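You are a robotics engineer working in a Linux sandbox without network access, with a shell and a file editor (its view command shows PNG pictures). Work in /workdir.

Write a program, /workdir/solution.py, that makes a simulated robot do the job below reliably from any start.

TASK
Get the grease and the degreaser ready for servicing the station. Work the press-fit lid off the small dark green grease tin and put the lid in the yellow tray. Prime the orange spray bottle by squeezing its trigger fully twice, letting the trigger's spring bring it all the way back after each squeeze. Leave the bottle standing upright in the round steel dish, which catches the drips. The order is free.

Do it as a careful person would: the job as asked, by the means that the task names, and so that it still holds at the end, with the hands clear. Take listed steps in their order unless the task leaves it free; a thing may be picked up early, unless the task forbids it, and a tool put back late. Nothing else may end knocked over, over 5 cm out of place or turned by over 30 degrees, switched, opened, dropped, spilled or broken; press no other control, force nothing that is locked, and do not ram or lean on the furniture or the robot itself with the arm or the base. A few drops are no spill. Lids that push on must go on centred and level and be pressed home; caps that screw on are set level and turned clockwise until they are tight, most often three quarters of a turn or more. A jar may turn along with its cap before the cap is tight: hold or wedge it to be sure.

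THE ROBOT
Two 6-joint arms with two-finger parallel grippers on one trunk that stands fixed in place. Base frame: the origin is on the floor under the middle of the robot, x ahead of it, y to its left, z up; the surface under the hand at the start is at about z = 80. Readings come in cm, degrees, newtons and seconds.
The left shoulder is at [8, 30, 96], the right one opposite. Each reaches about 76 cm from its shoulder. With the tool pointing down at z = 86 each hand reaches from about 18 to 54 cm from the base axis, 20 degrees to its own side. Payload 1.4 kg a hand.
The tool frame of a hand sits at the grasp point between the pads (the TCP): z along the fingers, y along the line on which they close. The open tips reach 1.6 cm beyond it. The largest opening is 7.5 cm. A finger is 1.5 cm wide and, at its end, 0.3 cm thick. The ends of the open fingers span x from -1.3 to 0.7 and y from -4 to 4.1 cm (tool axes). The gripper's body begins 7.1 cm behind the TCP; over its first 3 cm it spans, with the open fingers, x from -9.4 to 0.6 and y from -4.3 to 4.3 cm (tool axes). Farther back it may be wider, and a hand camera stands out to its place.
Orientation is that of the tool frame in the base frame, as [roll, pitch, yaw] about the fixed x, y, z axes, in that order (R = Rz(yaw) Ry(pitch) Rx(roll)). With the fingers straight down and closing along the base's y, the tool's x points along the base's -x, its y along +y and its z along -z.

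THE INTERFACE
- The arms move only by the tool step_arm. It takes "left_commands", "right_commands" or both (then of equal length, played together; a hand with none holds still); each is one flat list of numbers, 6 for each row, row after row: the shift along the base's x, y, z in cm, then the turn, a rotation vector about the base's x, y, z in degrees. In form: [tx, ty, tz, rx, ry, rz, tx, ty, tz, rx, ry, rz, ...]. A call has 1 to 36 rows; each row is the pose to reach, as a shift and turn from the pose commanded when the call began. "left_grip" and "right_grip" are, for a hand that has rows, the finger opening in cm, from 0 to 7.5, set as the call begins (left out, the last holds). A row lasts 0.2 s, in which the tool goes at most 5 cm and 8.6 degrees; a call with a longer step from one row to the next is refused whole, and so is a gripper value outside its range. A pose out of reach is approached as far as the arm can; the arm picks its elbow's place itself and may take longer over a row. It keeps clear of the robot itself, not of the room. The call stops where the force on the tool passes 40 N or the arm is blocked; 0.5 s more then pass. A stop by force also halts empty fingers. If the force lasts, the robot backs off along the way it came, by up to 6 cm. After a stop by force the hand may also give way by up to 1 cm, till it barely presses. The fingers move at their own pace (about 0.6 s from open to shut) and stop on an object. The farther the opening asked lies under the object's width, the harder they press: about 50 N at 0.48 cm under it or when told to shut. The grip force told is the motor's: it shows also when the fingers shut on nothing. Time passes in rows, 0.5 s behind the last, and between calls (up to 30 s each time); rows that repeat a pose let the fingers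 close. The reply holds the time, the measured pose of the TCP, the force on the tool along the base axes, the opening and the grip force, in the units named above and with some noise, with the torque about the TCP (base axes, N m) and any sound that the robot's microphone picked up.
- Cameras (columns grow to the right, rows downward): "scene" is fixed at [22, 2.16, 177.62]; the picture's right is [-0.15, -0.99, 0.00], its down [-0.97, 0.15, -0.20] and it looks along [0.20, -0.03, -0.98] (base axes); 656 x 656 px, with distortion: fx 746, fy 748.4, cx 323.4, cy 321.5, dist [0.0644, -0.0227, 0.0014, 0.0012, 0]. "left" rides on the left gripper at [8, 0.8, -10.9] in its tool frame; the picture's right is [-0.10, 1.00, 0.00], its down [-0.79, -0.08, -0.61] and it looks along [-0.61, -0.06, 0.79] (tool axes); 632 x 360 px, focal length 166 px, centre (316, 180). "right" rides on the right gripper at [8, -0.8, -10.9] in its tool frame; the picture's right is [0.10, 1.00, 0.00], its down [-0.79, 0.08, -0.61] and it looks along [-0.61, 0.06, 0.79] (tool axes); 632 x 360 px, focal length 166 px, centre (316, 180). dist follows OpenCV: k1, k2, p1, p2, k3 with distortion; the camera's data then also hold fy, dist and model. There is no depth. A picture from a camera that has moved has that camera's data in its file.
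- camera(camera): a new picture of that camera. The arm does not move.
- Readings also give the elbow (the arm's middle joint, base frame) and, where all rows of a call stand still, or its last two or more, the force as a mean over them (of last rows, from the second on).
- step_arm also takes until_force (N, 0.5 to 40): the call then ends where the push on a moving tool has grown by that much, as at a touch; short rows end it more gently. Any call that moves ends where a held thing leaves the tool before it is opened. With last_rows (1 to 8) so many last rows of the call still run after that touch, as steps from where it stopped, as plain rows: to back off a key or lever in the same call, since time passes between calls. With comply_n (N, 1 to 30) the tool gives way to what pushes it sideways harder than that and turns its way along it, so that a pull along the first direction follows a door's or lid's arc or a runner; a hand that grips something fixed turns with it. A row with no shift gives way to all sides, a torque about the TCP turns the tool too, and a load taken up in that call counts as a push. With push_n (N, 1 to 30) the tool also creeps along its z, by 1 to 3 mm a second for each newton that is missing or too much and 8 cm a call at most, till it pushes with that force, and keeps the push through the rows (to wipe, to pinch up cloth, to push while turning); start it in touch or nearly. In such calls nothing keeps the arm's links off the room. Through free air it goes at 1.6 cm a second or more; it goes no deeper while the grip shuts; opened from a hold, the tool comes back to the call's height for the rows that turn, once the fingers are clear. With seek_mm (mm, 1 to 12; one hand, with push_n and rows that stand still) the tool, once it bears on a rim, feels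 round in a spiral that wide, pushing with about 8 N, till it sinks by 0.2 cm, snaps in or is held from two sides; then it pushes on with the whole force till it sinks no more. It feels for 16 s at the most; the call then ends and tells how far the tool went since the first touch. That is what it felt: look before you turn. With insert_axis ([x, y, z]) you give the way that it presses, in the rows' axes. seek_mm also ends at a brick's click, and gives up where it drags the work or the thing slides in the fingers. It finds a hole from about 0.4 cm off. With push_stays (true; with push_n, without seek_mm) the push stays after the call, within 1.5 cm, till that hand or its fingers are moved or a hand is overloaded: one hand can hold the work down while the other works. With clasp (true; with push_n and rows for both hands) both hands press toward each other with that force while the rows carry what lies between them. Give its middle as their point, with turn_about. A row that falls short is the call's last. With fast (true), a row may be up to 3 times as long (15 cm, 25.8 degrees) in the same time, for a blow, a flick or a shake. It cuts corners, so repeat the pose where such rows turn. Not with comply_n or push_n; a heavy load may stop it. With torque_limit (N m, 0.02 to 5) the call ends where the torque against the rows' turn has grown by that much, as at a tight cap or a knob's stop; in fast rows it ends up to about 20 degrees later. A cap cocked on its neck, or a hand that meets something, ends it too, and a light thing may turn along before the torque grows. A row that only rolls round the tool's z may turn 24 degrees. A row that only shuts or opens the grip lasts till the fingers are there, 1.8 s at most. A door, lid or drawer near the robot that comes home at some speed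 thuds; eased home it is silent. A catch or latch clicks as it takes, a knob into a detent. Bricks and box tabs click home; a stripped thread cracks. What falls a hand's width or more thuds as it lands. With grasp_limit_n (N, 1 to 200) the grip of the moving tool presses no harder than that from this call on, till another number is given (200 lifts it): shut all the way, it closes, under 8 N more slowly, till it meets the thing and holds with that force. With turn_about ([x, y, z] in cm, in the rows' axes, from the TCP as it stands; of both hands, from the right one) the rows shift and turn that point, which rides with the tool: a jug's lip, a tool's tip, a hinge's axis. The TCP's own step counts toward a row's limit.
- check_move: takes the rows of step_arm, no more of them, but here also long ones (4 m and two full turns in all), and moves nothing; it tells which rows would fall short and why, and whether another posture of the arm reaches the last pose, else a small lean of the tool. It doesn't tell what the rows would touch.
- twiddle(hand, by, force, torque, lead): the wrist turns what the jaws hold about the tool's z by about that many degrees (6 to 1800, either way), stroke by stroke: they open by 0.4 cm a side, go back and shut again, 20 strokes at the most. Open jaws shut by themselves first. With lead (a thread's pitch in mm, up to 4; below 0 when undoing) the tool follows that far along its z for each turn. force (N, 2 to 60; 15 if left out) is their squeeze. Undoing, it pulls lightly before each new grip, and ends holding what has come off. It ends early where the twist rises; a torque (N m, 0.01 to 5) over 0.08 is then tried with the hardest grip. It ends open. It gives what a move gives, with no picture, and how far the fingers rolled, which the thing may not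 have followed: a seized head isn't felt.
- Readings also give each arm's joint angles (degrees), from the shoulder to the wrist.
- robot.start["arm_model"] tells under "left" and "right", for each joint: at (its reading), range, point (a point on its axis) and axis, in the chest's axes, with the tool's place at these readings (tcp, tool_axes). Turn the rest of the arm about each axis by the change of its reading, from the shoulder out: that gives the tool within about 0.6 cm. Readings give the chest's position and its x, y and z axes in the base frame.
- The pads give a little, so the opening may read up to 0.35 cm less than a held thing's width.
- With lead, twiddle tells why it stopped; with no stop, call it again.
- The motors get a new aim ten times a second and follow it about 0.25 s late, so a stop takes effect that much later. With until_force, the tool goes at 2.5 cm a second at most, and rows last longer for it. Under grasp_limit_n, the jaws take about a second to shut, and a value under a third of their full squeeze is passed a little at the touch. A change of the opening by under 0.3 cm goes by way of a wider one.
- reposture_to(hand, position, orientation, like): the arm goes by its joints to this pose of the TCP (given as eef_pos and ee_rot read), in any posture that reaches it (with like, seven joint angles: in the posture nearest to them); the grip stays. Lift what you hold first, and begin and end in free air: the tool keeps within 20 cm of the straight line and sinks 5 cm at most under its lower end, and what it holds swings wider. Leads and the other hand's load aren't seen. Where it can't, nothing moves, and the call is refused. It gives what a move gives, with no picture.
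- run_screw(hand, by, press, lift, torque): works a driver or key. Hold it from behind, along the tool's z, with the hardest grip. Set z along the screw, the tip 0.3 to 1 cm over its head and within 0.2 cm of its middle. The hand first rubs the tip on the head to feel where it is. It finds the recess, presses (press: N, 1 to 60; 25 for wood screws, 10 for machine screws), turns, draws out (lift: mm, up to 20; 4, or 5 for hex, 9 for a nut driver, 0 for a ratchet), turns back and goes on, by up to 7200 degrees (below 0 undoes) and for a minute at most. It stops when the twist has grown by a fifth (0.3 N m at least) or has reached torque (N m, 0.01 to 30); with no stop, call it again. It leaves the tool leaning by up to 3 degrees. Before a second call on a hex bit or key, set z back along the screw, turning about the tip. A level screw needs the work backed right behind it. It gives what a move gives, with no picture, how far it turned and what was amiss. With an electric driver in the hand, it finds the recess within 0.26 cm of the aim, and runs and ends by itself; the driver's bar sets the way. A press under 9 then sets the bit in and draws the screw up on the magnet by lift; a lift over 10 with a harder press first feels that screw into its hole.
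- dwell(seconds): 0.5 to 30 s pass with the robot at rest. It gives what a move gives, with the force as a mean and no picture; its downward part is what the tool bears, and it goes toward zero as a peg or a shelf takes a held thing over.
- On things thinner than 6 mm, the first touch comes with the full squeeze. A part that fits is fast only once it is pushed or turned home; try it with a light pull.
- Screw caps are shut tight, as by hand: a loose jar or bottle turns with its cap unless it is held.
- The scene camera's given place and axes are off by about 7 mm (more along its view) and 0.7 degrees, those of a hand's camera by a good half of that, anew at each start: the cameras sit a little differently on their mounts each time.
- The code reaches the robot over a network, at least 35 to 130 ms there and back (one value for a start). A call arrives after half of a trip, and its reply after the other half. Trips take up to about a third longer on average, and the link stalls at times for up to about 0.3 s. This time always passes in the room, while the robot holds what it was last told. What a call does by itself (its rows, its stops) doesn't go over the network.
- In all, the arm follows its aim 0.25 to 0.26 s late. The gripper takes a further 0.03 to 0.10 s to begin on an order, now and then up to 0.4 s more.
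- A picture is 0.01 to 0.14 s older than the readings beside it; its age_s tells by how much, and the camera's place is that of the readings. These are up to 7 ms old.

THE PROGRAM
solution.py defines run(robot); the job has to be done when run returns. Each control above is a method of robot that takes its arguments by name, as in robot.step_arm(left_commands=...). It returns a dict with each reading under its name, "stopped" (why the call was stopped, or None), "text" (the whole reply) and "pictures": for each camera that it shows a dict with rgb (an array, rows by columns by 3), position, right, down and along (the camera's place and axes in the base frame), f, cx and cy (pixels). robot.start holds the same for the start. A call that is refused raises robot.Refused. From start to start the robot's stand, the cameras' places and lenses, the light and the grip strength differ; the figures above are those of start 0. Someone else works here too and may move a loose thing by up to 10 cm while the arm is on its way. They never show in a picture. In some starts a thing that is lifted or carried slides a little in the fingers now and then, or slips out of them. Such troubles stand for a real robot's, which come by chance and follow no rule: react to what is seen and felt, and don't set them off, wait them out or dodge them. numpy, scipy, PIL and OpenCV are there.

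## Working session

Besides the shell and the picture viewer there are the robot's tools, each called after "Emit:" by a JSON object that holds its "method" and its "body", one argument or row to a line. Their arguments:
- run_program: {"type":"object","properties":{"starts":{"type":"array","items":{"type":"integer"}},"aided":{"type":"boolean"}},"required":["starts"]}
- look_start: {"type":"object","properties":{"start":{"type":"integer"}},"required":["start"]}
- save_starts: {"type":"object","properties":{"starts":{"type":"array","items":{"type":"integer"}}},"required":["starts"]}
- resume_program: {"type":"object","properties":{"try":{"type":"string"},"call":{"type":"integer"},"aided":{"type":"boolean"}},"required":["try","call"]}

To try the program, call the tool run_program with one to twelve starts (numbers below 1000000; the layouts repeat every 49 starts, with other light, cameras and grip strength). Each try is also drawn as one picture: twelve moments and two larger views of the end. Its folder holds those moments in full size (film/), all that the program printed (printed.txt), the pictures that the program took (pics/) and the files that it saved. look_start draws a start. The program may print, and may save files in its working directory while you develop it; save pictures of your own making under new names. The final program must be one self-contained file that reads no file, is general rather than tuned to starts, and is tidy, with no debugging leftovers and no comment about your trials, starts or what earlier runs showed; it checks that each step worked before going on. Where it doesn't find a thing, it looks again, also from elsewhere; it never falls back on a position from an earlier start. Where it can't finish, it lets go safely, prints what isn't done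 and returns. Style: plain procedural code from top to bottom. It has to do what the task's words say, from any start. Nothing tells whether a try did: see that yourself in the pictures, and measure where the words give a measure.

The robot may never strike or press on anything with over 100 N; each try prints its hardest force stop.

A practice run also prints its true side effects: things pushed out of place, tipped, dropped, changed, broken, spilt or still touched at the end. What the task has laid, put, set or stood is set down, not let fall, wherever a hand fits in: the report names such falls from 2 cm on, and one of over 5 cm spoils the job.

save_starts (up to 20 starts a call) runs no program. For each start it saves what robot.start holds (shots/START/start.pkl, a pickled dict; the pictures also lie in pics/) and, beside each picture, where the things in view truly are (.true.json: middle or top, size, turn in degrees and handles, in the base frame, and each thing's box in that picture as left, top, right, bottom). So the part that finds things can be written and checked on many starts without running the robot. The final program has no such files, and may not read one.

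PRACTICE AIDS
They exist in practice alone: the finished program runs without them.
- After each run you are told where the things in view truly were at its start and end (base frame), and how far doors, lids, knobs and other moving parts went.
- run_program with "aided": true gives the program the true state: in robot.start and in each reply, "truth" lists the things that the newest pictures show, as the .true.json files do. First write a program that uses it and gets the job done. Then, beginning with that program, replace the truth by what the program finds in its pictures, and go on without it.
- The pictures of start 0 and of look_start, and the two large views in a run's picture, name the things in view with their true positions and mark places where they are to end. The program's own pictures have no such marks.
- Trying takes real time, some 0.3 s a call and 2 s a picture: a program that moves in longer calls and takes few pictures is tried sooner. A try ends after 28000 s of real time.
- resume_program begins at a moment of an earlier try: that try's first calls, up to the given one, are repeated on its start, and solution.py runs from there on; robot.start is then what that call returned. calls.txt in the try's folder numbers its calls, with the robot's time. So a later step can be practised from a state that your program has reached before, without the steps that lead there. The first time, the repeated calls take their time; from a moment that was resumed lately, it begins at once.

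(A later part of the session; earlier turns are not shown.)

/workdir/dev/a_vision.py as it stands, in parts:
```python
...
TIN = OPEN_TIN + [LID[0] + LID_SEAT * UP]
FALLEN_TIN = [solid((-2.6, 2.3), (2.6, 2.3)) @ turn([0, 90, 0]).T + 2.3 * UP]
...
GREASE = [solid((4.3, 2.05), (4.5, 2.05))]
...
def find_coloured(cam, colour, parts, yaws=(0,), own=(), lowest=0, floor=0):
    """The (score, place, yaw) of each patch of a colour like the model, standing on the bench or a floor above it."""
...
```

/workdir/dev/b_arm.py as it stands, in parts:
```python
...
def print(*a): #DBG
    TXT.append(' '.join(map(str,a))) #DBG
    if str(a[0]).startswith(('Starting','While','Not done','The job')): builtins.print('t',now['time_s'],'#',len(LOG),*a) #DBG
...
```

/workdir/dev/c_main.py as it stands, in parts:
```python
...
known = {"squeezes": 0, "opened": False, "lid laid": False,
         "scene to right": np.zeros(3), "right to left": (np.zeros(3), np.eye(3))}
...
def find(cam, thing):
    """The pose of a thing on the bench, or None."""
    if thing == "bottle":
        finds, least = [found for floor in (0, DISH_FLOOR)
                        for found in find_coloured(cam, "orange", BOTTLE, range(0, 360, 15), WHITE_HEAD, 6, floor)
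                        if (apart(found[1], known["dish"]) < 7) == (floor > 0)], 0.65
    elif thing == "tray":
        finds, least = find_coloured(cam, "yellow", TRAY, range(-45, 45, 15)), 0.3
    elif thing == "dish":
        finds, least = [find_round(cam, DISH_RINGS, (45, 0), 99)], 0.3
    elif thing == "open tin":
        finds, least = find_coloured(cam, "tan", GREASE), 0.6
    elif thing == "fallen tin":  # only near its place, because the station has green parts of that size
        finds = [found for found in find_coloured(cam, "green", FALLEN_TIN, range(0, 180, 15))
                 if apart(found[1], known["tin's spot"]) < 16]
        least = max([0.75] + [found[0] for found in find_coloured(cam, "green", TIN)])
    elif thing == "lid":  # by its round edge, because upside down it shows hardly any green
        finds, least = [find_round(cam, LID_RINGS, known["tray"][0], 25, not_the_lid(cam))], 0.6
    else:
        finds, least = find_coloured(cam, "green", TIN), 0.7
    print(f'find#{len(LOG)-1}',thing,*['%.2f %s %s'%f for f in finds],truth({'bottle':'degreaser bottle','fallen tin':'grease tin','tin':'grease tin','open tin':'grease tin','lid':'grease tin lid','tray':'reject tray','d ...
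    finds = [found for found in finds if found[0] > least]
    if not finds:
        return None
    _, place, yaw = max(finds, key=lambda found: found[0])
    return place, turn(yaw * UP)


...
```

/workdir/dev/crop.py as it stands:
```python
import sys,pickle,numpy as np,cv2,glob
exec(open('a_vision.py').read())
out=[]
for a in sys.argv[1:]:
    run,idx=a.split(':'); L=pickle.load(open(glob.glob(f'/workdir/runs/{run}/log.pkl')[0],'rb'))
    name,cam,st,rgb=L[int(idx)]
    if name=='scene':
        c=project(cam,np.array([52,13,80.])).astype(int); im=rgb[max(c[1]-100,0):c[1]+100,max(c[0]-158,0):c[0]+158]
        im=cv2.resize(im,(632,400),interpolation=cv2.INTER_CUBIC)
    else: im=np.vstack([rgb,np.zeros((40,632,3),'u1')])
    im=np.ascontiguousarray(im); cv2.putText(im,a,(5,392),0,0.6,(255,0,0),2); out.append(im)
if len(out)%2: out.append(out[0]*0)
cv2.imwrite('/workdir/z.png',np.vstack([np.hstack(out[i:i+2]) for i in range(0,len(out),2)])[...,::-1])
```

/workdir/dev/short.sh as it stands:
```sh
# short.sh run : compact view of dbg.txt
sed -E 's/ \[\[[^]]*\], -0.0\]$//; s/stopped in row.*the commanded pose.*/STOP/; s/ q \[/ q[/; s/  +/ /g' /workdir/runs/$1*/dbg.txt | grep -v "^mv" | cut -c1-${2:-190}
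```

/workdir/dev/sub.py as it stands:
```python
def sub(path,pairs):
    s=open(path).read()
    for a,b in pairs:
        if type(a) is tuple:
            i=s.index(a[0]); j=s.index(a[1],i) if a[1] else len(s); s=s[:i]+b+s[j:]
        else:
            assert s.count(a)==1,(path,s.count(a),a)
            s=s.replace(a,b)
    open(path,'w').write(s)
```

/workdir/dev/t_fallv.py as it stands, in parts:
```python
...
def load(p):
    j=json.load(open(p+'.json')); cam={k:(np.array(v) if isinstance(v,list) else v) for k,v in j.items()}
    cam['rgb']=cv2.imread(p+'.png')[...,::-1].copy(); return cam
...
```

Emit:
{"method": "run_program", "body": {
  "starts": [6,7,8,9,10,11,12,13],
  "aided": true
}}

```text
start 6: the program ran to its end; ended at 423 s after 398 calls; force stops 0; side effects: grease tin tipped; grease tin on the floor; grease tin was pushed out of place; picture: runs/058_start6/film.png
truly, at the start (base frame, cm): grease tin middle [48.2, 9.0, 82.5], turned -90.0 degrees; degreaser bottle trigger middle [45.2, -1.1, 98.0], turned to -0.0 degrees (shut 0.0, open 20.0); degreaser bottle middle [45.2, -4.2, 91.2], turned -90.0 degrees; parts dish top [48.0, -21.0, 81.4], turned -90.0 degrees; reject tray middle [46.0, 23.0, 80.6], turned -90.0 degrees; steel parts dish middle [48.0, -21.0, 82.1], turned -90.0 degrees; grease tin lid middle [48.2, 9.0, 84.8], turned -90.0 degrees; spare end cap middle [66.5, 28.7, 80.7], turned -90.0 degrees; wide-bore cylinder body middle [66.6, 35.5, 81.5], turned 82.0 degrees; spare end cap middle [66.5, 23.7, 80.7], turned -90.0 degrees; wide-bore cylinder body middle [66.4, 40.4, 81.5], turned -136.0 degrees; upper coils middle [71.5, 29.9, 81.7], slid to 0.0 (shut 0.0, open 0.8); upper coils middle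 [71.5, 27.5, 81.7], slid to 0.0 (shut 0.0, open 0.8); coil spring middle [71.5, 29.9, 80.9], turned 153.0 degrees; coil spring middle [71.5, 27.5, 80.9], turned -12.0 degrees; upper coils middle [71.2, 22.5, 81.7], slid to 0.0 (shut 0.0, open 0.8)
truly, at the end (base frame, cm): degreaser bottle trigger middle [47.7, -17.6, 99.4], turned to -0.0 degrees (shut 0.0, open 20.0); degreaser bottle middle [47.8, -20.7, 92.6], turned -89.0 degrees; parts dish top [48.0, -21.0, 81.4], turned -90.0 degrees; grease tin lid middle [46.4, 22.6, 80.8], turned -65.0 degrees; reject tray middle [46.0, 23.0, 80.6], turned -90.0 degrees; steel parts dish middle [48.0, -21.0, 82.1], turned -90.0 degrees; wide-bore cylinder body middle [66.6, 35.5, 81.5], turned 82.0 degrees; wide-bore cylinder body middle [66.4, 40.4, 81.5], turned -136.0 degrees; spare end cap middle [66.5, 28.7, 80.7], turned -90.0 degrees; spare end cap middle [66.5, 23.7, 80.7], turned -90.0 degrees; wide-bore cylinder body middle [66.5, 45.7, 81.5], turned 46.0 degrees; wide-bore cylinder body middle [66.5, 50.3, 81.5], turned -99.0 degrees; upper coils middle [71.5, 29.9, 81.7], slid to 0.0 (shut 0.0, open 0.8); narrow-bore cylinder body middle [71.6, 35.3, 81.5], turned -42.0 degrees; upper coils middle [71.5, 27.5, 81.7], slid to 0.0 (shut 0.0, open 0.8); coil spring middle [71.5, 29.9, 80.9], turned 153.0 degrees
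truly, parts that move: degreaser bottle trigger turns from 0 (shut) to 20 (open) degrees: -0 at the start, -0 to -0 on the way, -0 at the end; upper coils slides from 0 (shut) to 8 (open) mm: 0 at the start, 0 to 0 on the way, 0 at the end; spring feeder slide slides from 0 (shut) to 66 (open) mm: 0 at the start, 0 to 0 on the way, 0 at the end
t 179.1 # 49 Starting a step anew: the open tin slipped out of the left hand
t 198.6 # 55 Starting a step anew: the open tin was not found
t 210.2 # 61 Starting a step anew: the open tin was not found
t 221.7 # 67 Starting a step anew: the open tin was not found
t 233.2 # 73 Starting a step anew: the open tin was not found
t 245.2 # 79 Starting a step anew: the open tin was not found
t 257.0 # 85 Starting a step anew: the open tin was not found
t 268.5 # 91 Starting a step anew: the open tin was not found
t 279.8 # 97 Starting a step anew: the open tin was not found
t 292.0 # 103 Starting a step anew: the open tin was not found
t 303.1 # 109 Starting a step anew: the open tin was not found
t 318.9 # 117 Starting a step anew: the open tin was not found
t 330.8 # 123 Starting a step anew: the open tin was not found
t 342.3 # 129 Starting a step anew: the open tin was not found
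t 354.0 # 135 Starting a step anew: the open tin was not found
t 365.1 # 141 Starting a step anew: the open tin was not found
t 376.9 # 147 Starting a step anew: the open tin was not found
t 388.5 # 153 Starting a step anew: the open tin was not found
t 399.8 # 159 Starting a step anew: the open tin was not found
t 411.1 # 165 Starting a step anew: the open tin was not found
t 422.8 # 171 Starting a step anew: the open tin was not found
t 422.8 # 172 Not done: put the lid in the tray; leave the tin standing in its place

start 7: the program ran to its end; ended at 243 s after 229 calls; force stops 0; side effects: none; picture: runs/058_start7/film.png
truly, at the start (base frame, cm): grease tin middle [53.2, 4.0, 82.5], turned -90.0 degrees; degreaser bottle trigger middle [50.2, -6.1, 98.0], turned to -0.0 degrees (shut 0.0, open 20.0); degreaser bottle middle [50.2, -9.2, 91.2], turned -90.0 degrees; parts dish top [53.0, -26.0, 81.4], turned -90.0 degrees; steel parts dish middle [53.0, -26.0, 82.1], turned -90.0 degrees; reject tray middle [51.0, 18.0, 80.6], turned -90.0 degrees; grease tin lid middle [53.2, 4.0, 84.8], turned -90.0 degrees; wide-bore cylinder body middle [71.6, 30.5, 81.5], turned 82.0 degrees; wide-bore cylinder body middle [71.4, 35.4, 81.5], turned -136.0 degrees; spare end cap middle [71.5, 23.7, 80.7], turned -90.0 degrees; wide-bore cylinder body middle [71.5, 40.7, 81.5], turned 46.0 degrees; spare end cap middle [71.5, 18.7, 80.7], turned -90.0 degrees; wide-bore cylinder body middle [71.5, 45.3, 81.5], turned -99.0 degrees; narrow-bore cylinder body middle [76.6, 30.3, 81.5], turned -42.0 degrees; upper coils middle [76.5, 24.9, 81.7], slid to 0.0 (shut 0.0, open 0.8); coil spring middle [76.5, 24.9, 80.9], turned 153.0 degrees
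truly, at the end (base frame, cm): grease tin middle [53.0, 3.8, 82.5], turned -103.0 degrees; degreaser bottle trigger middle [53.0, -22.8, 99.4], turned to -0.0 degrees (shut 0.0, open 20.0); degreaser bottle middle [53.0, -25.9, 92.6], turned -90.0 degrees; steel parts dish middle [53.0, -26.0, 82.1], turned -90.0 degrees; grease tin lid middle [51.2, 18.4, 80.8], turned -67.0 degrees; reject tray middle [51.2, 18.6, 80.6], turned -90.0 degrees; wide-bore cylinder body middle [71.4, 35.4, 81.5], turned -136.0 degrees; wide-bore cylinder body middle [71.6, 30.5, 81.5], turned 82.0 degrees; wide-bore cylinder body middle [71.5, 40.7, 81.5], turned 46.0 degrees
truly, parts that move: degreaser bottle trigger turns from 0 (shut) to 20 (open) degrees: -0 at the start, -0 to -0 on the way, -0 at the end; upper coils slides from 0 (shut) to 8 (open) mm: 0 at the start, 0 to 0 on the way, 0 at the end; spring feeder slide slides from 0 (shut) to 66 (open) mm: 0 at the start, 0 to 0 on the way, 0 at the end
t 192.0 # 48 Starting a step anew: the open tin slipped out of the left hand
t 236.4 # 73 The job is done.

start 8: the program ran to its end; ended at 308 s after 291 calls; force stops 0; side effects: none; picture: runs/058_start8/film.png
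truly, at the start (base frame, cm): grease tin middle [48.2, 4.0, 82.5], turned -90.0 degrees; degreaser bottle trigger middle [45.2, -6.1, 98.0], turned to -0.0 degrees (shut 0.0, open 20.0); degreaser bottle middle [45.2, -9.2, 91.2], turned -90.0 degrees; parts dish top [48.0, -26.0, 81.4], turned -90.0 degrees; steel parts dish middle [48.0, -26.0, 82.1], turned -90.0 degrees; reject tray middle [46.0, 18.0, 80.6], turned -90.0 degrees; wide-bore cylinder body middle [66.6, 30.5, 81.5], turned 82.0 degrees; grease tin lid middle [48.2, 4.0, 84.8], turned -90.0 degrees; wide-bore cylinder body middle [66.4, 35.4, 81.5], turned -136.0 degrees; spare end cap middle [66.5, 23.7, 80.7], turned -90.0 degrees; wide-bore cylinder body middle [66.5, 40.7, 81.5], turned 46.0 degrees; spare end cap middle [66.5, 18.7, 80.7], turned -90.0 degrees; wide-bore cylinder body middle [66.5, 45.3, 81.5], turned -99.0 degrees; narrow-bore cylinder body middle [71.6, 30.3, 81.5], turned -42.0 degrees; upper coils middle [71.5, 24.9, 81.7], slid to 0.0 (shut 0.0, open 0.8); narrow-bore cylinder body middle [71.5, 35.6, 81.5], turned 164.0 degrees
truly, at the end (base frame, cm): grease tin middle [48.3, 3.3, 82.5], turned -161.0 degrees; degreaser bottle trigger middle [47.8, -23.4, 99.4], turned to -0.0 degrees (shut 0.0, open 20.0); degreaser bottle middle [47.9, -26.4, 92.6], turned -89.0 degrees; steel parts dish middle [48.0, -26.0, 82.1], turned -90.0 degrees; reject tray middle [46.0, 18.5, 80.6], turned -89.0 degrees; grease tin lid middle [47.0, 18.3, 80.8], turned -64.0 degrees; wide-bore cylinder body middle [66.4, 35.4, 81.5], turned -136.0 degrees; wide-bore cylinder body middle [66.6, 30.5, 81.5], turned 82.0 degrees; spare end cap middle [66.5, 23.7, 80.7], turned -90.0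 degrees; spare end cap middle [66.5, 18.7, 80.7], turned -90.0 degrees; narrow-bore cylinder body middle [71.5, 35.6, 81.5], turned 164.0 degrees; narrow-bore cylinder body middle [71.6, 30.3, 81.5], turned -42.0 degrees; narrow-bore cylinder body middle [71.7, 40.5, 81.5], turned -116.0 degrees; tray of empty bodies middle [71.5, 38.0, 80.6], turned -90.0 degrees
truly, parts that move: degreaser bottle trigger turns from 0 (shut) to 20 (open) degrees: -0 at the start, -0 to -0 on the way, -0 at the end; upper coils slides from 0 (shut) to 8 (open) mm: 0 at the start, 0 to 0 on the way, 0 at the end; spring feeder slide slides from 0 (shut) to 66 (open) mm: 0 at the start, 0 to 0 on the way, 0 at the end
t 188.0 # 50 Starting a step anew: the open tin slipped out of the left hand
t 301.2 # 84 The job is done.

start 9: the program ran to its end; ended at 449 s after 417 calls; force stops 0; side effects: grease tin tipped; grease tin was pushed out of place; picture: runs/058_start9/film.png
truly, at the start (base frame, cm): grease tin middle [58.2, 9.0, 82.5], turned -90.0 degrees; degreaser bottle trigger middle [55.2, -1.1, 98.0], turned to -0.0 degrees (shut 0.0, open 20.0); degreaser bottle middle [55.2, -4.2, 91.2], turned -90.0 degrees; parts dish top [58.0, -21.0, 81.4], turned -90.0 degrees; reject tray middle [56.0, 23.0, 80.6], turned -90.0 degrees; steel parts dish middle [58.0, -21.0, 82.1], turned -90.0 degrees; grease tin lid middle [58.2, 9.0, 84.8], turned -90.0 degrees; spare end cap middle [76.5, 28.7, 80.7], turned -90.0 degrees; wide-bore cylinder body middle [76.6, 35.5, 81.5], turned 82.0 degrees; spare end cap middle [76.5, 23.7, 80.7], turned -90.0 degrees; wide-bore cylinder body middle [76.4, 40.4, 81.5], turned -136.0 degrees; wide-bore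 cylinder body middle [76.5, 45.7, 81.5], turned 46.0 degrees; upper coils middle [81.5, 27.5, 81.7], slid to 0.0 (shut 0.0, open 0.8); coil spring middle [81.5, 27.5, 80.9], turned -12.0 degrees; upper coils middle [81.2, 22.5, 81.7], slid to 0.0 (shut 0.0, open 0.8); wide-bore cylinder body middle [76.5, 50.3, 81.5], turned -99.0 degrees
truly, at the end (base frame, cm): grease tin middle [53.3, -11.6, 82.2], turned 63.0 degrees; degreaser bottle trigger middle [56.2, -17.9, 99.4], turned to -0.0 degrees (shut 0.0, open 20.0); degreaser bottle middle [56.8, -20.9, 92.6], turned -80.0 degrees; parts dish top [58.0, -21.0, 81.4], turned -90.0 degrees; reject tray middle [56.0, 23.0, 80.6], turned -90.0 degrees; steel parts dish middle [58.0, -21.0, 82.1], turned -90.0 degrees; grease tin lid middle [57.3, 22.8, 80.8], turned -59.0 degrees
truly, parts that move: degreaser bottle trigger turns from 0 (shut) to 20 (open) degrees: -0 at the start, -0 to -0 on the way, -0 at the end; upper coils slides from 0 (shut) to 8 (open) mm: 0 at the start, 0 to 0 on the way, 0 at the end; spring feeder slide slides from 0 (shut) to 66 (open) mm: 0 at the start, 0 to 0 on the way, 0 at the end
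t 200.9 # 52 Starting a step anew: the open tin slipped out of the left hand
t 209.6 # 53 While letting go: stopped in row 9 (left hand): the arm was blocked; the commanded pose is now the measured one
t 221.2 # 58 Starting a step anew: the open tin was not found
t 232.9 # 64 Starting a step anew: the open tin was not found
t 244.4 # 70 Starting a step anew: the open tin was not found
t 256.0 # 76 Starting a step anew: the open tin was not found
t 267.7 # 82 Starting a step anew: the open tin was not found
t 279.5 # 88 Starting a step anew: the open tin was not found
t 291.8 # 94 Starting a step anew: the open tin was not found
t 303.8 # 100 Starting a step anew: the open tin was not found
t 315.6 # 106 Starting a step anew: the open tin was not found
t 327.6 # 112 Starting a step anew: the open tin was not found
t 342.8 # 120 Starting a step anew: the open tin was not found
t 354.7 # 126 Starting a step anew: the open tin was not found
t 366.6 # 132 Starting a step anew: the open tin was not found
t 378.4 # 138 Starting a step anew: the open tin was not found
t 390.2 # 144 Starting a step anew: the open tin was not found
t 401.5 # 150 Starting a step anew: the open tin was not found
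t 413.2 # 156 Starting a step anew: the open tin was not found
t 425.1 # 162 Starting a step anew: the open tin was not found
t 436.7 # 168 Starting a step anew: the open tin was not found
t 448.5 # 174 Starting a step anew: the open tin was not found
t 448.5 # 175 Not done: put the lid in the tray; leave the tin standing in its place

start 10: the program ran to its end; ended at 309 s after 283 calls; force stops 0; side effects: none; picture: runs/058_start10/film.png
truly, at the start (base frame, cm): grease tin middle [53.2, 14.0, 82.5], turned -90.0 degrees; degreaser bottle trigger middle [50.2, 3.9, 98.0], turned to -0.0 degrees (shut 0.0, open 20.0); degreaser bottle middle [50.2, 0.8, 91.2], turned -90.0 degrees; parts dish top [53.0, -16.0, 81.4], turned -90.0 degrees; reject tray middle [51.0, 28.0, 80.6], turned -90.0 degrees; steel parts dish middle [53.0, -16.0, 82.1], turned -90.0 degrees; grease tin lid middle [53.2, 14.0, 84.8], turned -90.0 degrees; spare end cap middle [71.5, 28.7, 80.7], turned -90.0 degrees; spare end cap middle [71.5, 33.7, 80.7], turned -90.0 degrees; wide-bore cylinder body middle [71.6, 40.5, 81.5], turned 82.0 degrees; wide-bore cylinder body middle [71.4, 45.4, 81.5], turned -136.0 degrees; upper coils middle [76.2, 27.5, 81.7], slid to 0.0 (shut 0.0, open 0.8); coil spring middle [76.2, 27.5, 80.9], turned 76.0 degrees; upper coils middle [76.5, 32.5, 81.7], slid to 0.0 (shut 0.0, open 0.8); upper coils middle [76.7, 30.0, 81.7], slid to 0.0 (shut 0.0, open 0.8); coil spring middle [76.5, 32.5, 80.9], turned -12.0 degrees
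truly, at the end (base frame, cm): grease tin middle [52.4, 14.4, 82.5], turned -123.0 degrees; degreaser bottle trigger middle [53.4, -12.8, 99.4], turned to -0.0 degrees (shut 0.0, open 20.0); degreaser bottle middle [53.5, -15.9, 92.6], turned -89.0 degrees; parts dish top [53.0, -16.0, 81.4], turned -90.0 degrees; grease tin lid middle [51.6, 28.3, 80.8], turned -61.0 degrees; reject tray middle [51.0, 28.0, 80.6], turned -90.0 degrees; steel parts dish middle [53.0, -16.0, 82.1], turned -90.0 degrees; spare end cap middle [71.5, 33.7, 80.7], turned -90.0 degrees
truly, parts that move: degreaser bottle trigger turns from 0 (shut) to 20 (open) degrees: -0 at the start, -0 to -0 on the way, -0 at the end; upper coils slides from 0 (shut) to 8 (open) mm: 0 at the start, 0 to 0 on the way, 0 at the end; spring feeder slide slides from 0 (shut) to 66 (open) mm: 0 at the start, 0 to 0 on the way, 0 at the end
t 209.3 # 53 Starting a step anew: the open tin slipped out of the left hand
t 303.0 # 84 The job is done.

start 11: the program ran to its end; ended at 305 s after 285 calls; force stops 1, the hardest at 40 N; side effects: none; picture: runs/058_start11/film.png
truly, at the start (base frame, cm): grease tin middle [53.2, 9.0, 82.5], turned -90.0 degrees; degreaser bottle trigger middle [50.2, -1.1, 98.0], turned to -0.0 degrees (shut 0.0, open 20.0); degreaser bottle middle [50.2, -4.2, 91.2], turned -90.0 degrees; parts dish top [53.0, -21.0, 81.4], turned -90.0 degrees; reject tray middle [51.0, 23.0, 80.6], turned -90.0 degrees; steel parts dish middle [53.0, -21.0, 82.1], turned -90.0 degrees; grease tin lid middle [53.2, 9.0, 84.8], turned -90.0 degrees; spare end cap middle [71.5, 28.7, 80.7], turned -90.0 degrees; wide-bore cylinder body middle [71.6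, 35.5, 81.5], turned 82.0 degrees; spare end cap middle [71.5, 23.7, 80.7], turned -90.0 degrees; wide-bore cylinder body middle [71.4, 40.4, 81.5], turned -136.0 degrees; wide-bore cylinder body middle [71.5, 45.7, 81.5], turned 46.0 degrees; upper coils middle [76.5, 29.9, 81.7], slid to 0.0 (shut 0.0, open 0.8); upper coils middle [76.5, 27.5, 81.7], slid to 0.0 (shut 0.0, open 0.8); coil spring middle [76.5, 29.9, 80.9], turned 153.0 degrees; coil spring middle [76.5, 27.5, 80.9], turned -12.0 degrees
truly, at the end (base frame, cm): grease tin middle [52.8, 9.0, 82.5], turned 161.0 degrees; degreaser bottle trigger middle [51.9, -16.8, 99.4], turned to -0.0 degrees (shut 0.0, open 20.0); degreaser bottle middle [52.4, -19.8, 92.6], turned -81.0 degrees; parts dish top [53.0, -21.0, 81.4], turned -90.0 degrees; grease tin lid middle [51.3, 23.3, 80.8], turned -61.0 degrees; reject tray middle [51.1, 23.3, 80.6], turned -90.0 degrees; steel parts dish middle [53.0, -21.0, 82.1], turned -90.0 degrees; wide-bore cylinder body middle [71.6, 35.5, 81.5], turned 82.0 degrees; wide-bore cylinder body middle [71.4, 40.4, 81.5], turned -136.0 degrees; spare end cap middle [71.5, 28.7, 80.7], turned -90.0 degrees
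truly, parts that move: degreaser bottle trigger turns from 0 (shut) to 20 (open) degrees: -0 at the start, -0 to -0 on the way, -0 at the end; upper coils slides from 0 (shut) to 8 (open) mm: 0 at the start, 0 to 0 on the way, 0 at the end; spring feeder slide slides from 0 (shut) to 66 (open) mm: 0 at the start, 0 to 0 on the way, 0 at the end
t 173.5 # 50 Starting a step anew: the open tin slipped out of the left hand
t 200.1 # 56 Starting a step anew: stopped in row 2 (left hand): the force on the tool passed its limit at 40 N (the readings are from after the stop); the commanded pose is now the measured one
t 298.5 # 88 The job is done.

start 12: the program ran to its end; ended at 290 s after 265 calls; force stops 0; side effects: none; picture: runs/058_start12/film.png
truly, at the start (base frame, cm): grease tin middle [48.2, 9.0, 82.5], turned -90.0 degrees; degreaser bottle trigger middle [45.2, -1.1, 98.0], turned to -0.0 degrees (shut 0.0, open 20.0); degreaser bottle middle [45.2, -4.2, 91.2], turned -90.0 degrees; parts dish top [48.0, -21.0, 81.4], turned -90.0 degrees; reject tray middle [46.0, 23.0, 80.6], turned -90.0 degrees; steel parts dish middle [48.0, -21.0, 82.1], turned -90.0 degrees; grease tin lid middle [48.2, 9.0, 84.8], turned -90.0 degrees; spare end cap middle [66.5, 28.7, 80.7], turned -90.0 degrees; spare end cap middle [66.5, 23.7, 80.7], turned -90.0 degrees; upper coils middle [71.5, 29.9, 81.7], slid to 0.0 (shut 0.0, open 0.8); upper coils middle [71.5, 27.5, 81.7], slid to 0.0 (shut 0.0, open 0.8); coil spring middle [71.5, 29.9, 80.9], turned 153.0 degrees; coil spring middle [71.5, 27.5, 80.9], turned -12.0 degrees; upper coils middle [71.2, 22.5, 81.7], slid to 0.0 (shut 0.0, open 0.8); tray of spare parts middle [71.5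, 26.2, 80.6], turned -90.0 degrees; upper coils middle [71.7, 25.0, 81.7], slid to 0.0 (shut 0.0, open 0.8)
truly, at the end (base frame, cm): grease tin middle [48.4, 9.0, 82.5], turned -106.0 degrees; degreaser bottle trigger middle [47.2, -16.4, 99.4], turned to -0.0 degrees (shut 0.0, open 20.0); degreaser bottle middle [47.4, -19.5, 92.6], turned -86.0 degrees; parts dish top [48.0, -21.0, 81.4], turned -90.0 degrees; steel parts dish middle [48.0, -21.0, 82.1], turned -90.0 degrees; grease tin lid middle [46.8, 23.2, 80.8], turned -64.0 degrees; reject tray middle [46.0, 23.0, 80.6], turned -90.0 degrees; wide-bore cylinder body middle [66.6, 35.5, 81.5], turned 82.0 degrees; wide-bore cylinder body middle [66.4, 40.4, 81.5], turned -136.0 degrees; spare end cap middle [66.5, 28.7, 80.7], turned -90.0 degrees; spare end cap middle [66.5, 23.7, 80.7], turned -90.0 degrees; upper coils middle [71.5, 29.9, 81.7], slid to 0.0 (shut 0.0, open 0.8); narrow-bore cylinder body middle [71.6, 35.3, 81.5], turned -42.0 degrees; upper coils middle [71.5, 27.5, 81.7], slid to 0.0 (shut 0.0, open 0.8); coil spring middle [71.5, 29.9, 80.9], turned 153.0 degrees; coil spring middle [71.5, 27.5, 80.9], turned -12.0 degrees
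truly, parts that move: degreaser bottle trigger turns from 0 (shut) to 20 (open) degrees: -0 at the start, -0 to -0 on the way, -0 at the end; upper coils slides from 0 (shut) to 8 (open) mm: 0 at the start, 0 to 0 on the way, 0 at the end; spring feeder slide slides from 0 (shut) to 66 (open) mm: 0 at the start, 0 to 0 on the way, 0 at the end
t 229.8 # 59 Starting a step anew: the open tin slipped out of the left hand
t 281.4 # 84 The job is done.

start 13: the program ran to its end; ended at 185 s after 176 calls; force stops 0; side effects: none; picture: runs/058_start13/film.png
truly, at the start (base frame, cm): grease tin middle [53.2, 4.0, 82.5], turned -90.0 degrees; degreaser bottle trigger middle [50.2, -6.1, 98.0], turned to -0.0 degrees (shut 0.0, open 20.0); degreaser bottle middle [50.2, -9.2, 91.2], turned -90.0 degrees; parts dish top [53.0, -26.0, 81.4], turned -90.0 degrees; steel parts dish middle [53.0, -26.0, 82.1], turned -90.0 degrees; reject tray middle [51.0, 18.0, 80.6], turned -90.0 degrees; grease tin lid middle [53.2, 4.0, 84.8], turned -90.0 degrees; wide-bore cylinder body middle [71.6, 30.5, 81.5], turned 82.0 degrees; wide-bore cylinder body middle [71.4, 35.4, 81.5], turned -136.0 degrees; spare end cap middle [71.5, 23.7, 80.7], turned -90.0 degrees; wide-bore cylinder body middle [71.5, 40.7, 81.5], turned 46.0 degrees; spare end cap middle [71.5, 18.7, 80.7], turned -90.0 degrees; wide-bore cylinder body middle [71.5, 45.3, 81.5], turned -99.0 degrees; narrow-bore cylinder body middle [76.6, 30.3, 81.5], turned -42.0 degrees; upper coils middle [76.5, 24.9, 81.7], slid to 0.0 (shut 0.0, open 0.8); narrow-bore cylinder body middle [76.5, 35.6, 81.5], turned 164.0 degrees
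truly, at the end (base frame, cm): grease tin middle [52.5, 6.4, 82.5], turned -108.0 degrees; degreaser bottle trigger middle [52.1, -23.1, 99.4], turned to -0.0 degrees (shut 0.0, open 20.0); degreaser bottle middle [52.3, -26.1, 92.6], turned -85.0 degrees; steel parts dish middle [53.0, -26.0, 82.1], turned -90.0 degrees; grease tin lid middle [50.7, 18.1, 80.8], turned -63.0 degrees; reject tray middle [51.0, 18.0, 80.6], turned -90.0 degrees; wide-bore cylinder body middle [71.4, 35.4, 81.5], turned -136.0 degrees
truly, parts that move: degreaser bottle trigger turns from 0 (shut) to 20 (open) degrees: -0 at the start, -0 to -0 on the way, -0 at the end; upper coils slides from 0 (shut) to 8 (open) mm: 0 at the start, 0 to 0 on the way, 0 at the end; spring feeder slide slides from 0 (shut) to 66 (open) mm: 0 at the start, 0 to 0 on the way, 0 at the end
t 170.5 # 46 Starting a step anew: the open tin slipped out of the left hand
t 178.7 # 61 The job is done.
```

```bash
cd /workdir/dev; for s in 6 9 8 10 12; do echo == $s; sh short.sh 058_start$s 200 | grep -E "drop tow|fallen|top\?|^tan|Starting|tin down|^\('degr" | head -7; done; echo; sh short.sh 058_start11 210 | sed -n '/drop tow/,/top?/p'; grep -B12 -A2 "force on the tool passed" /workdir/runs/058_start11/dbg.txt | grep "^mv" | head -12 | cut -c1-200
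```

```text
== 6
drop towards 112.16442915412652
Starting a step anew: the open tin slipped out of the left hand
('degreaser bottle', [[47.8, -20.7, 92.6], -89.0, 0]) ('grease tin', [[138.1, 26.5, 2.2], -159.0, 90]) ('grease tin lid', [[46.4, 22.6, 80.8], -65.0, 0])
find#50 fallen tin 0.42 [44.67 20.01 80. ] 39 [[191.8, 46.3, 2.2], -168.0, 89]
Starting a step anew: the open tin was not found
('degreaser bottle', [[47.8, -20.7, 92.6], -89.0, 0]) ('grease tin', '') ('grease tin lid', [[46.4, 22.6, 80.8], -65.0, 0])
find#56 fallen tin 0.43 [44.86 19.81 80. ] 51 
== 9
drop towards 65.51502686868676
Starting a step anew: the open tin slipped out of the left hand
('degreaser bottle', [[56.8, -20.9, 92.6], -80.0, 0]) ('grease tin', [[53.3, -11.6, 82.2], 63.0, 89]) ('grease tin lid', [[57.3, 22.8, 80.8], -59.0, 0])
find#53 fallen tin 0.42 [56.35 22.56 80. ] 38 [[53.3, -11.6, 82.2], 63.0, 89]
Starting a step anew: the open tin was not found
('degreaser bottle', [[56.8, -20.9, 92.6], -80.0, 0]) ('grease tin', [[53.3, -11.6, 82.2], 63.0, 89]) ('grease tin lid', [[57.3, 22.8, 80.8], -59.0, 0])
find#59 fallen tin 0.42 [56.35 22.55 80. ] 38 [[53.3, -11.6, 82.2], 63.0, 89]
== 8
drop towards 228.25480484573546
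Starting a step anew: the open tin slipped out of the left hand
('degreaser bottle', [[47.9, -26.4, 92.6], -89.0, 0]) ('grease tin', [[47.8, 9.5, 82.2], -7.0, 90]) ('grease tin lid', [[47.0, 18.3, 80.8], -64.0, 0])
find#51 fallen tin 0.99 [49.17 9.61 80. ] 81 0.43 [46.35 18.88 80. ] -6 [[47.8, 9.5, 82.2], -7.0, 90]
tan 69.125 56.625 1.2207505518763797
top? True 4.42 [[47.9, 9.4, 82.2], -9.0, 89] [[47.0, 18.3, 80.8], -64.0, 0] [ 0.12 0.99 -0.06]
tin down l t 230.8 p [49.31, 4.79, 83.56] F [0.7, -0.5, 3.7] w 4.42 36.2 q[26, 40, 88, 35, 64, -96] 
== 10
drop towards 208.9061524544415
Starting a step anew: the open tin slipped out of the left hand
('degreaser bottle', [[53.5, -15.9, 92.6], -89.0, 0]) ('grease tin', [[57.8, 14.1, 82.2], -83.0, 90]) ('grease tin lid', [[51.6, 28.3, 80.8], -61.0, 0])
find#54 fallen tin 0.41 [49.95 26.11 80. ] 56 1.00 [57.59 14.22 80. ] 6 [[57.8, 14.1, 82.2], -83.0, 90]
tan 25.5 32.875 0.7756653992395437
top? False 4.35 [[57.8, 14.2, 82.2], -84.0, 90] [[51.6, 28.3, 80.8], -61.0, 0] [-0.99 -0.11 0.02]
tin down l t 249.9 p [52.21, 12.27, 84.11] F [-0.9, -0.1, -0.2] w 4.27 32.3 q[25, 38, 88, 37, 118, 97] 
== 12
drop towards 228.25480484573546
Starting a step anew: the open tin slipped out of the left hand
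('degreaser bottle', [[47.4, -19.5, 92.6], -86.0, 0]) ('grease tin', [[52.6, 10.8, 82.5], -107.0, 0]) ('grease tin lid', [[46.8, 23.2, 80.8], -64.0, 0])
tin down l t 270.7 p [48.21, 8.44, 84.2] F [-1.9, 1.0, 1.6] w 4.37 38.2 q[28, 40, 82, 36, 94, 6] 

drop towards 79.77992009021662
Starting a step anew: the open tin slipped out of the left hand
 l t 173.5 p [53.01, 12.07, 92.88] F [2.7, 0.1, -1.6] w 0.02 29.7 q[3, 41, 88, 8, 22, 10] 
 r t 173.5 p [32.53, -34.41, 99.98] F [-1.2, 0.8, 1.6] w 7.42 0.1 q[-22, -59, 164, -4, 68, -4] 
('degreaser bottle', [[52.4, -19.8, 92.6], -81.0, 0]) ('grease tin', [[58.1, 1.1, 82.2], 176.0, 90]) ('grease tin lid', [[51.3, 23.3, 80.8], -61.0, 0])
find#51 open tin 0.36 [54.69 25.87 80. ] 0 [[58.1, 1.1, 82.2], 176.0, 90]
find#51 fallen tin 0.44 [50.75 21.31 80. ] 62 1.00 [58.4 1.37 80. ] 82 [[58.1, 1.1, 82.2], 176.0, 90]
see#52 t 186.9 l open tin [58.23 -2.73 82.35] [ 3.79 56.87] -3 | 0.90 d 1.5 tip [-6.47 -0.26 9.45] w 6.14 [[58.1, 1.1, 82.2], 176.0, 90]
see#53 t 191.4 l open tin [58.15 -2.34 82.52] [ 3.72 56.88] -3 | 0.90 d 0.4 tip [-3.06 -0.45 6.31] w 6.14 [[58.1, 1.1, 82.2], 176.0, 90]
see#54 t 194.3 l open tin [58.14 -2.55 82.69] [ 3.68 56.88] -3 | 0.91 d 0.3 tip [-3.48 0.02 6.65] w 6.14 [[58.1, 1.1, 82.2], 176.0, 90]
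see#55 t 198.2 l open tin [58.01 -2.45 82.64] [ 3.73 56.88] -3 | 0.89 d 0.2 tip [-1.48 -0.15 5.13] w 6.14 [[58.1, 1.1, 82.2], 176.0, 90]
note l t 200.1 p [57.18, 3.09, 83.99] F [3.9, -2.4, 0.1] w 6.14 0.1 q[27, 44, 88, 6, 75, -70] STOP
Starting a step anew: STOP
 l t 200.1 p [57.18, 3.09, 83.99] F [3.9, -2.4, 0.1] w 6.14 0.1 q[27, 44, 88, 6, 75, -70] STOP
 r t 200.1 p [32.52, -34.41, 99.95] F [-0.7, 0.3, 0.2] w 7.42 0.0 q[-22, -59, 165, -4, 68, -4] STOP
('degreaser bottle', [[52.4, -19.8, 92.6], -81.0, 0]) ('grease tin', [[58.1, 1.1, 82.2], 176.0, 90]) ('grease tin lid', [[51.3, 23.3, 80.8], -61.0, 0])
find#57 open tin 0.35 [54.73 25.84 80. ] 0 [[58.1, 1.1, 82.2], 176.0, 90]
find#57 fallen tin 0.43 [50.74 21.31 80. ] 62 1.00 [58.41 1.37 80. ] 84 [[58.1, 1.1, 82.2], 176.0, 90]
see#58 t 214.7 l open tin [58.21 -2.72 82.39] [ 3.78 56.87] -3 | 0.92 d 1.5 tip [-6.35 -0.46 9.49] w 6.16 [[58.1, 1.1, 82.2], 176.0, 90]
see#59 t 217.8 l open tin [58.11 -2.46 82.55] [ 3.71 56.88] -3 | 0.92 d 0.3 tip [-3.24 -0.23 6.38] w 6.16 [[58.1, 1.1, 82.2], 176.0, 90]
see#60 t 220.3 l open tin [57.96 -2.46 82.56] [ 3.89 56.86] -3 | 0.90 d 0.2 tip [-1.3 -0.14 5.32] w 6.16 [[58.1, 1.1, 82.2], 176.0, 90]
see#61 t 224.2 l open tin [57.98 -2.33 82.55] [ 3.81 56.87] -3 | 0.85 d 0.1 tip [ 0.26 -0.21 4.06] w 6.16 [[58.1, 1.1, 82.2], 176.0, 90]
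grip l t 227.8 p [57.85, 2.57, 83.44] F [-0.2, 0.7, 1.5] w 4.35 36.0 q[27, 48, 79, 15, 72, -69] ['stops so far: 1, the hardest at 40 N']
see#62 t 227.8 l open tin [57.97 -2.34 82.57] [ 4.07 56.85] -4 | 0.82 d 0.0 tip [ 0.4 -0.01 4.07] w 4.35 [[58.1, 1.1, 82.2], 175.0, 90]
tan 32.34375 37.21875 0.8690176322418136
top? False 4.35 [[58.1, 1.1, 82.2], 175.0, 90] [[51.3, 23.3, 80.8], -61.0, 0] [0.07 1. 0. ]
mv l 189.2 n 5 by [ 1.16 -2.86 -2.82] [ 0.1  0.7 -0.2] lag [ 0.2 -0.2 -0.1  0.1  0.2  0.1] p [56.17  5.13 85.88] q [24.1, 40.1, 87.4, 15.4, 68.3, -75.9] w 6.14
mv l 189.9 n 1 by [ 0.48 -0.25  0.74] [ 0.  -0.7  0.9] lag [ 0.   0.  -0.5  0.1  0.5  0.2] p [56.81  4.64 86.99] q [24.6, 40.2, 85.1, 16.3, 69.3, -75.0] w 6.14
mv l 190.6 n 1 by [-0.16  0.24 -0.37] [0.1 0.3 0.1] lag [-0.2  0.2 -0.8  0.2  0.9  0.3] p [56.83  4.7  86.9 ] q [24.6, 40.2, 85.4, 16.0, 69.3, -75.1] w 6.14
mv l 191.4 n 1 by [-0.18  0.18 -0.28] [0.1 0.4 0.1] lag [-0.2  0.2 -0.7  0.3  0.8  0.1] p [56.7   4.91 86.57] q [24.4, 40.2, 85.9, 15.8, 69.3, -74.8] w 6.14
mv l 193.3 n 2 by [-0.76  0.19  0.24] [ 0.5 -1.2  4.1] lag [-0.  -0.2  0.9 -0.6 -1.1 -0.1] p [55.74  5.46 85.13] q [25.4, 39.5, 90.2, 12.3, 73.2, -71.1] w 6.14
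mv l 194.3 n 2 by [ 0.2  -0.36  1.68] [-0.8 -1.9 -0.2] lag [ 0.  -0.1  1.  -0.5 -1.1 -0.1] p [55.88  5.04 86.75] q [25.8, 37.6, 90.7, 11.5, 73.3, -71.0] w 6.14
mv l 196.6 n 3 by [ 1.03 -1.45 -1.68] [-0.2 -2.1  0.1] lag [ 0.1 -0.1 -0.2 -0.1 -0.2 -0. ] p [56.87  3.58 86.32] q [27.1, 39.8, 90.0, 6.8, 74.8, -70.5] w 6.14
mv l 197.5 n 2 by [ 0.04  0.01 -1.25] [0.4 1.  0.1] lag [ 0.  -0.2 -0.5  0.1  0.3  0. ] p [56.97  3.62 85.31] q [27.0, 41.2, 89.7, 6.4, 74.7, -70.6] w 6.14
mv l 198.2 n 1 by [-0.06 -0.03 -0.24] [0.2 0.4 0. ] lag [ 0.  -0.1 -0.5  0.1  0.5  0.1] p [56.89  3.55 85.12] q [27.1, 41.4, 89.7, 6.4, 74.8, -70.6] w 6.14
mv l 200.1 n 2 by [ 0.81 -0.92 -1.51] [0.1 0.2 0.1] lag [0. 0. 0. 0. 0. 0.] p [57.18  3.09 83.99] q [27.4, 43.7, 88.1, 6.2, 74.9, -70.4] w 6.14
mv l 201.1 n 1 by [0. 0. 0.] [0 0 0] lag [-0.4  0.  -0.3  0.2  1.1 -0.2] p [57.61  3.04 84.33] q [27.3, 43.8, 87.9, 5.4, 75.1, -70.6] w 7.46
```

```bash
cd /workdir/dev; tail -25 /workdir/runs/055_start133/solution.py | head -30 | cut -c1-160; sed -n 135,150p /workdir/runs/049_start133/calls.txt; python - <<'EOF'
print(133%49, (133%49)%6)
EOF
cat a_vision.py b_arm.py c_main.py > ../solution.py
cat >> ../solution.py <<'F'
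known['squeezes']=2
known["tin's spot"]=np.array([53.2,9,80.])
F
```

```text
    now.update(robot.start)
    aims.update({hand: pose(hand) for hand in PARK})
    done = set()
    if attempt(robot, get_ready):
        for _ in range(2):  # the second round checks that everything still holds
            done = {None}
            for _, step, earlier in STEPS:
                if earlier in done and attempt(robot, step):
                    done.add(step)
    let_go(robot, 3 * [put_down_here])
    undone = [name for name, step, _ in STEPS if step not in done]
    print("Not done: " + "; ".join(undone) if undone else "The job is done.")
    dump() #DBG
def run(robot):
    now.update(robot.start)
    aims.update({hand: pose(hand) for hand in PARK})
    get_ready(robot)
    spot,_=survey(robot,"tin")
    pick_up(robot,"tin",spot,bearing("left",spot))
    p,r=carried("left"); tool=pose("left")[1]
    move(robot,"left",*pose_for("left",p+3*UP+[-6,3,0],turn(-55*tool[:,1])@r),pace=1.5)
    for n in (40,10,6,4,3,2,1.5,1):
        grip(robot,"left",0,grasp_limit_n=n,rest=7); look(robot,"left"); look(robot,"scene")
        print("Not done",n,now["left_grip_force"],opening("left"),truth("grease tin"),truth("grease tin lid"))
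    dump()
135 160.0 s step_arm
136 161.1 s step_arm
137 163.1 s step_arm
138 163.2 s camera
139 163.4 s camera
140 163.6 s camera
141 163.9 s camera
142 164.1 s camera
143 166.0 s step_arm
144 166.1 s camera
145 167.9 s step_arm
146 170.8 s step_arm
147 170.9 s camera
148 171.7 s step_arm
149 174.6 s step_arm
150 174.7 s camera
35 5
```

Emit:
{"method": "resume_program", "body": {
  "try": "049_start133",
  "call": 137,
  "aided": true
}}

```text
start 133: the program ran to its end; ended at 303 s after 132 calls; force stops 0; side effects: none; picture: runs/059_start133/film.png
truly, at the start (base frame, cm): grease tin middle [53.2, 14.0, 82.5], turned -90.0 degrees; degreaser bottle trigger middle [50.2, 3.9, 98.0], turned to -0.0 degrees (shut 0.0, open 20.0); degreaser bottle middle [50.2, 0.8, 91.2], turned -90.0 degrees; parts dish top [53.0, -16.0, 81.4], turned -90.0 degrees; reject tray middle [51.0, 28.0, 80.6], turned -90.0 degrees; steel parts dish middle [53.0, -16.0, 82.1], turned -90.0 degrees; grease tin lid middle [53.2, 14.0, 84.8], turned -90.0 degrees; spare end cap middle [71.5, 28.7, 80.7], turned -90.0 degrees; spare end cap middle [71.5, 33.7, 80.7], turned -90.0 degrees; wide-bore cylinder body middle [71.6, 40.5, 81.5], turned 82.0 degrees; wide-bore cylinder body middle [71.4, 45.4, 81.5], turned -136.0 degrees; upper coils middle [76.2, 27.5, 81.7], slid to 0.0 (shut 0.0, open 0.8); coil spring middle [76.2, 27.5, 80.9], turned 76.0 degrees; upper coils middle [76.5, 32.5, 81.7], slid to 0.0 (shut 0.0, open 0.8); upper coils middle [76.7, 30.0, 81.7], slid to 0.0 (shut 0.0, open 0.8); coil spring middle [76.5, 32.5, 80.9], turned -12.0 degrees
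truly, at the end (base frame, cm): grease tin middle [52.9, 16.8, 82.5], turned -88.0 degrees; degreaser bottle trigger middle [52.2, -11.9, 99.4], turned to -0.0 degrees (shut 0.0, open 20.0); degreaser bottle middle [52.6, -14.9, 92.6], turned -83.0 degrees; parts dish top [53.0, -16.0, 81.4], turned -90.0 degrees; grease tin lid middle [51.1, 28.1, 80.8], turned -66.0 degrees; reject tray middle [51.0, 28.0, 80.6], turned -90.0 degrees; steel parts dish middle [53.0, -16.0, 82.1], turned -90.0 degrees; spare end cap middle [71.5, 33.7, 80.7], turned -90.0 degrees; spare end cap middle [71.5, 28.7, 80.7], turned -90.0 degrees; wide-bore cylinder body middle [71.6, 40.5, 81.5], turned 82.0 degrees
truly, parts that move: degreaser bottle trigger turns from 0 (shut) to 20 (open) degrees: -0 at the start, -0 to -0 on the way, -0 at the end; upper coils slides from 0 (shut) to 8 (open) mm: 0 at the start, 0 to 0 on the way, 0 at the end
t 296.0 # 46 The job is done.
```

```bash
cd /workdir/dev; sh short.sh 059_start133 200 | grep -E "find.*tin|top\?|Starting|tin down|^grip|note" | head -20; python crop.py 059_start133:2 059_start133:5
```

```text
find#2 open tin 0.34 [55.01 30.18 80. ] 0 [[52.8, 17.0, 82.5], -89.0, 0]
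find#5 open tin 0.33 [54.99 30.2 80. ] 0 [[52.8, 17.0, 82.5], -89.0, 0]
find#5 fallen tin 0.93 [54.04 17.34 80. ] 54 [[52.8, 17.0, 82.5], -89.0, 0]
find#6 tin 0.44 [74.01 3.05 80. ] 0 1.00 [53.76 16.85 80. ] 0 [[52.8, 17.0, 82.5], -89.0, 0]
grip l t 198.8 p [52.72, 16.87, 85.22] F [-1.0, 1.2, 1.8] w 4.58 38.8 q[16, 45, 70, 48, 87, -14] 
grip r t 218.7 p [49.91, 16.08, 87.36] F [-4.0, -3.3, 1.9] w 4.34 38.4 q[43, 49, 85, -19, 71, -19] 
note l t 224.9 p [50.94, 18.45, 90.43] F [-0.5, 0.2, -3.1] w 4.58 49.6 q[3, 37, 79, 45, 54, -10] ['heard: pop']
grip l t 267.5 p [50.61, 17.74, 89.22] F [2.8, 0.2, 0.4] w 4.38 37.0 q[5, 34, 85, 38, 58, -8] 
tin down l t 286.3 p [52.98, 16.68, 85.46] F [5.7, -1.2, 4.7] w 4.38 36.6 q[16, 45, 70, 47, 88, -14] 
find#32 open tin 0.99 [54.08 17. 80. ] 0 [[52.9, 16.8, 82.5], -88.0, 0]
find#33 open tin 0.95 [54.16 16.96 80. ] 0 [[52.9, 16.8, 82.5], -88.0, 0]
find#36 open tin 0.99 [54.06 17.01 80. ] 0 [[52.9, 16.8, 82.5], -88.0, 0]
find#37 open tin 0.95 [53.98 16.94 80. ] 0 [[52.9, 16.8, 82.5], -88.0, 0]
find#40 open tin 0.96 [53.96 16.95 80. ] 0 [[52.9, 16.8, 82.5], -88.0, 0]
find#41 open tin 0.94 [53.88 16.93 80. ] 0 [[52.9, 16.8, 82.5], -88.0, 0]
find#44 open tin 0.95 [53.96 16.93 80. ] 0 [[52.9, 16.8, 82.5], -88.0, 0]
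find#45 open tin 0.97 [54.04 16.97 80. ] 0 [[52.9, 16.8, 82.5], -88.0, 0]
```

```bash
cd /workdir/dev; cat > t_fs.py <<'EOF'
import sys,pickle,glob,numpy as np
from multiprocessing import Pool
exec(open('a_vision.py').read())
def one(d):
    out=[];seen=set()
    for i,(name,cam,st,rgb) in enumerate(pickle.load(open(d+'/log.pkl','rb'))):
        t={x['name']:x for x in st.get('truth') or []}
        if name!='scene' or 'grease tin' not in t or 'grease tin lid' not in t: continue
        c=np.array(t['grease tin']['centre']); tilt=t['grease tin'].get('tilt',0)
        closed=np.linalg.norm(c-t['grease tin lid']['centre'])<3
        key=(round(c[0]),round(c[1]),tilt>45,closed)
        if key in seen or c[2]>83: continue
        seen.add(key); cam=dict(cam,rgb=rgb)
        near=lambda fs: max([f[0] for f in fs if np.linalg.norm((f[1]-c)[:2])<5],default=0)
        out.append((closed,tilt,near(find_coloured(cam,'green',TIN)),near(find_coloured(cam,'green',FALLEN_TIN,range(0,180,15))),near(find_coloured(cam,'tan',GREASE)),d[-12:],i))
    return out
ds=[d for d in glob.glob('/workdir/runs/0[45]*') if glob.glob(d+'/log.pkl')]
R=sum(Pool(6).map(one,ds),[])
for closed in (True,False):
    up=[r for r in R if r[0]==closed and r[1]<20]
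    if closed: print('closed upright n',len(up),'upright',np.percentile([r[2] for r in up],[0,5,50]).round(2),'fallen-upright',np.percentile([r[3]-r[2] for r in up],[50,90,100]).round(2))
    else: print('open upright n',len(up),'tan',np.percentile([r[4] for r in up],[0,5,50]).round(2))
    for r in R:
        if r[0]==closed and r[1]>45: print('  ',r[0],r[1],'%.2f %.2f %.2f'%r[2:5],r[5:])
EOF
python t_fs.py
```

```text
closed upright n 47 upright [0.99 1.   1.  ] fallen-upright [-0.25 -0.08 -0.01]
   True 89 0.83 1.00 0.00 ('s/056_start5', 30)
   True 89 0.83 1.00 0.00 ('s/056_start1', 31)
   True 89 0.59 1.00 0.00 ('s/056_start4', 27)
   True 89 0.54 1.00 0.00 ('s/056_start3', 33)
   True 180 0.00 0.00 0.00 ('s/056_start3', 44)
open upright n 36 tan [0.98 0.99 1.  ]
   False 90 0.65 0.85 0.00 ('s/057_start5', 45)
   False 180 1.00 0.65 0.00 ('s/057_start5', 63)
   False 90 0.72 1.00 0.00 ('/058_start10', 53)
   False 90 0.68 1.00 0.00 ('s/057_start0', 51)
   False 90 0.00 0.00 0.00 ('s/058_start6', 49)
   False 89 0.00 0.00 0.00 ('s/058_start6', 50)
   False 89 0.62 1.00 0.00 ('s/058_start9', 52)
   False 179 0.00 0.00 0.34 ('s/056_start3', 67)
   False 180 0.51 0.47 0.40 ('s/056_start3', 71)
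   False 90 0.64 0.99 0.00 ('s/058_start8', 50)
   False 90 0.57 1.00 0.00 ('/058_start11', 50)
```

```bash
cd /workdir/dev; python - <<'EOF'
from sub import sub
sub('c_main.py',[
('least = max([0.75] + [found[0] for found in find_coloured(cam, "green", TIN)])','least = max([0.75] + [standing[0] + 0.08 for standing in find_coloured(cam, "green", TIN)])'),
])
EOF
cat a_vision.py b_arm.py c_main.py | grep -v '#DBG' > ../solution.py; cp ../solution.py final_060.py; for f in a_vision b_arm c_main; do cp $f.py ${f}_060.py; done
cd ..; wc -l solution.py; awk 'length>120{print FILENAME": "FNR}' solution.py; python -m pyflakes solution.py 2>&1 | head; grep -n "pickle\|truth\|open(\|DBG\|LOG\|show(" solution.py; python - <<'EOF'
import re
s=open('/workdir/solution.py').read()
for n in re.findall(r'^def (\w+)',s,re.M)+[x for l in re.findall(r'^([A-Z_, ]+) =',s,re.M) for x in re.split(r', ',l)]:
    if len(re.findall(r'\b'+n+r'\b',s))<2: print('unused',n)
EOF
```

```text
1159 solution.py
python3.13: No module named pyflakes
```

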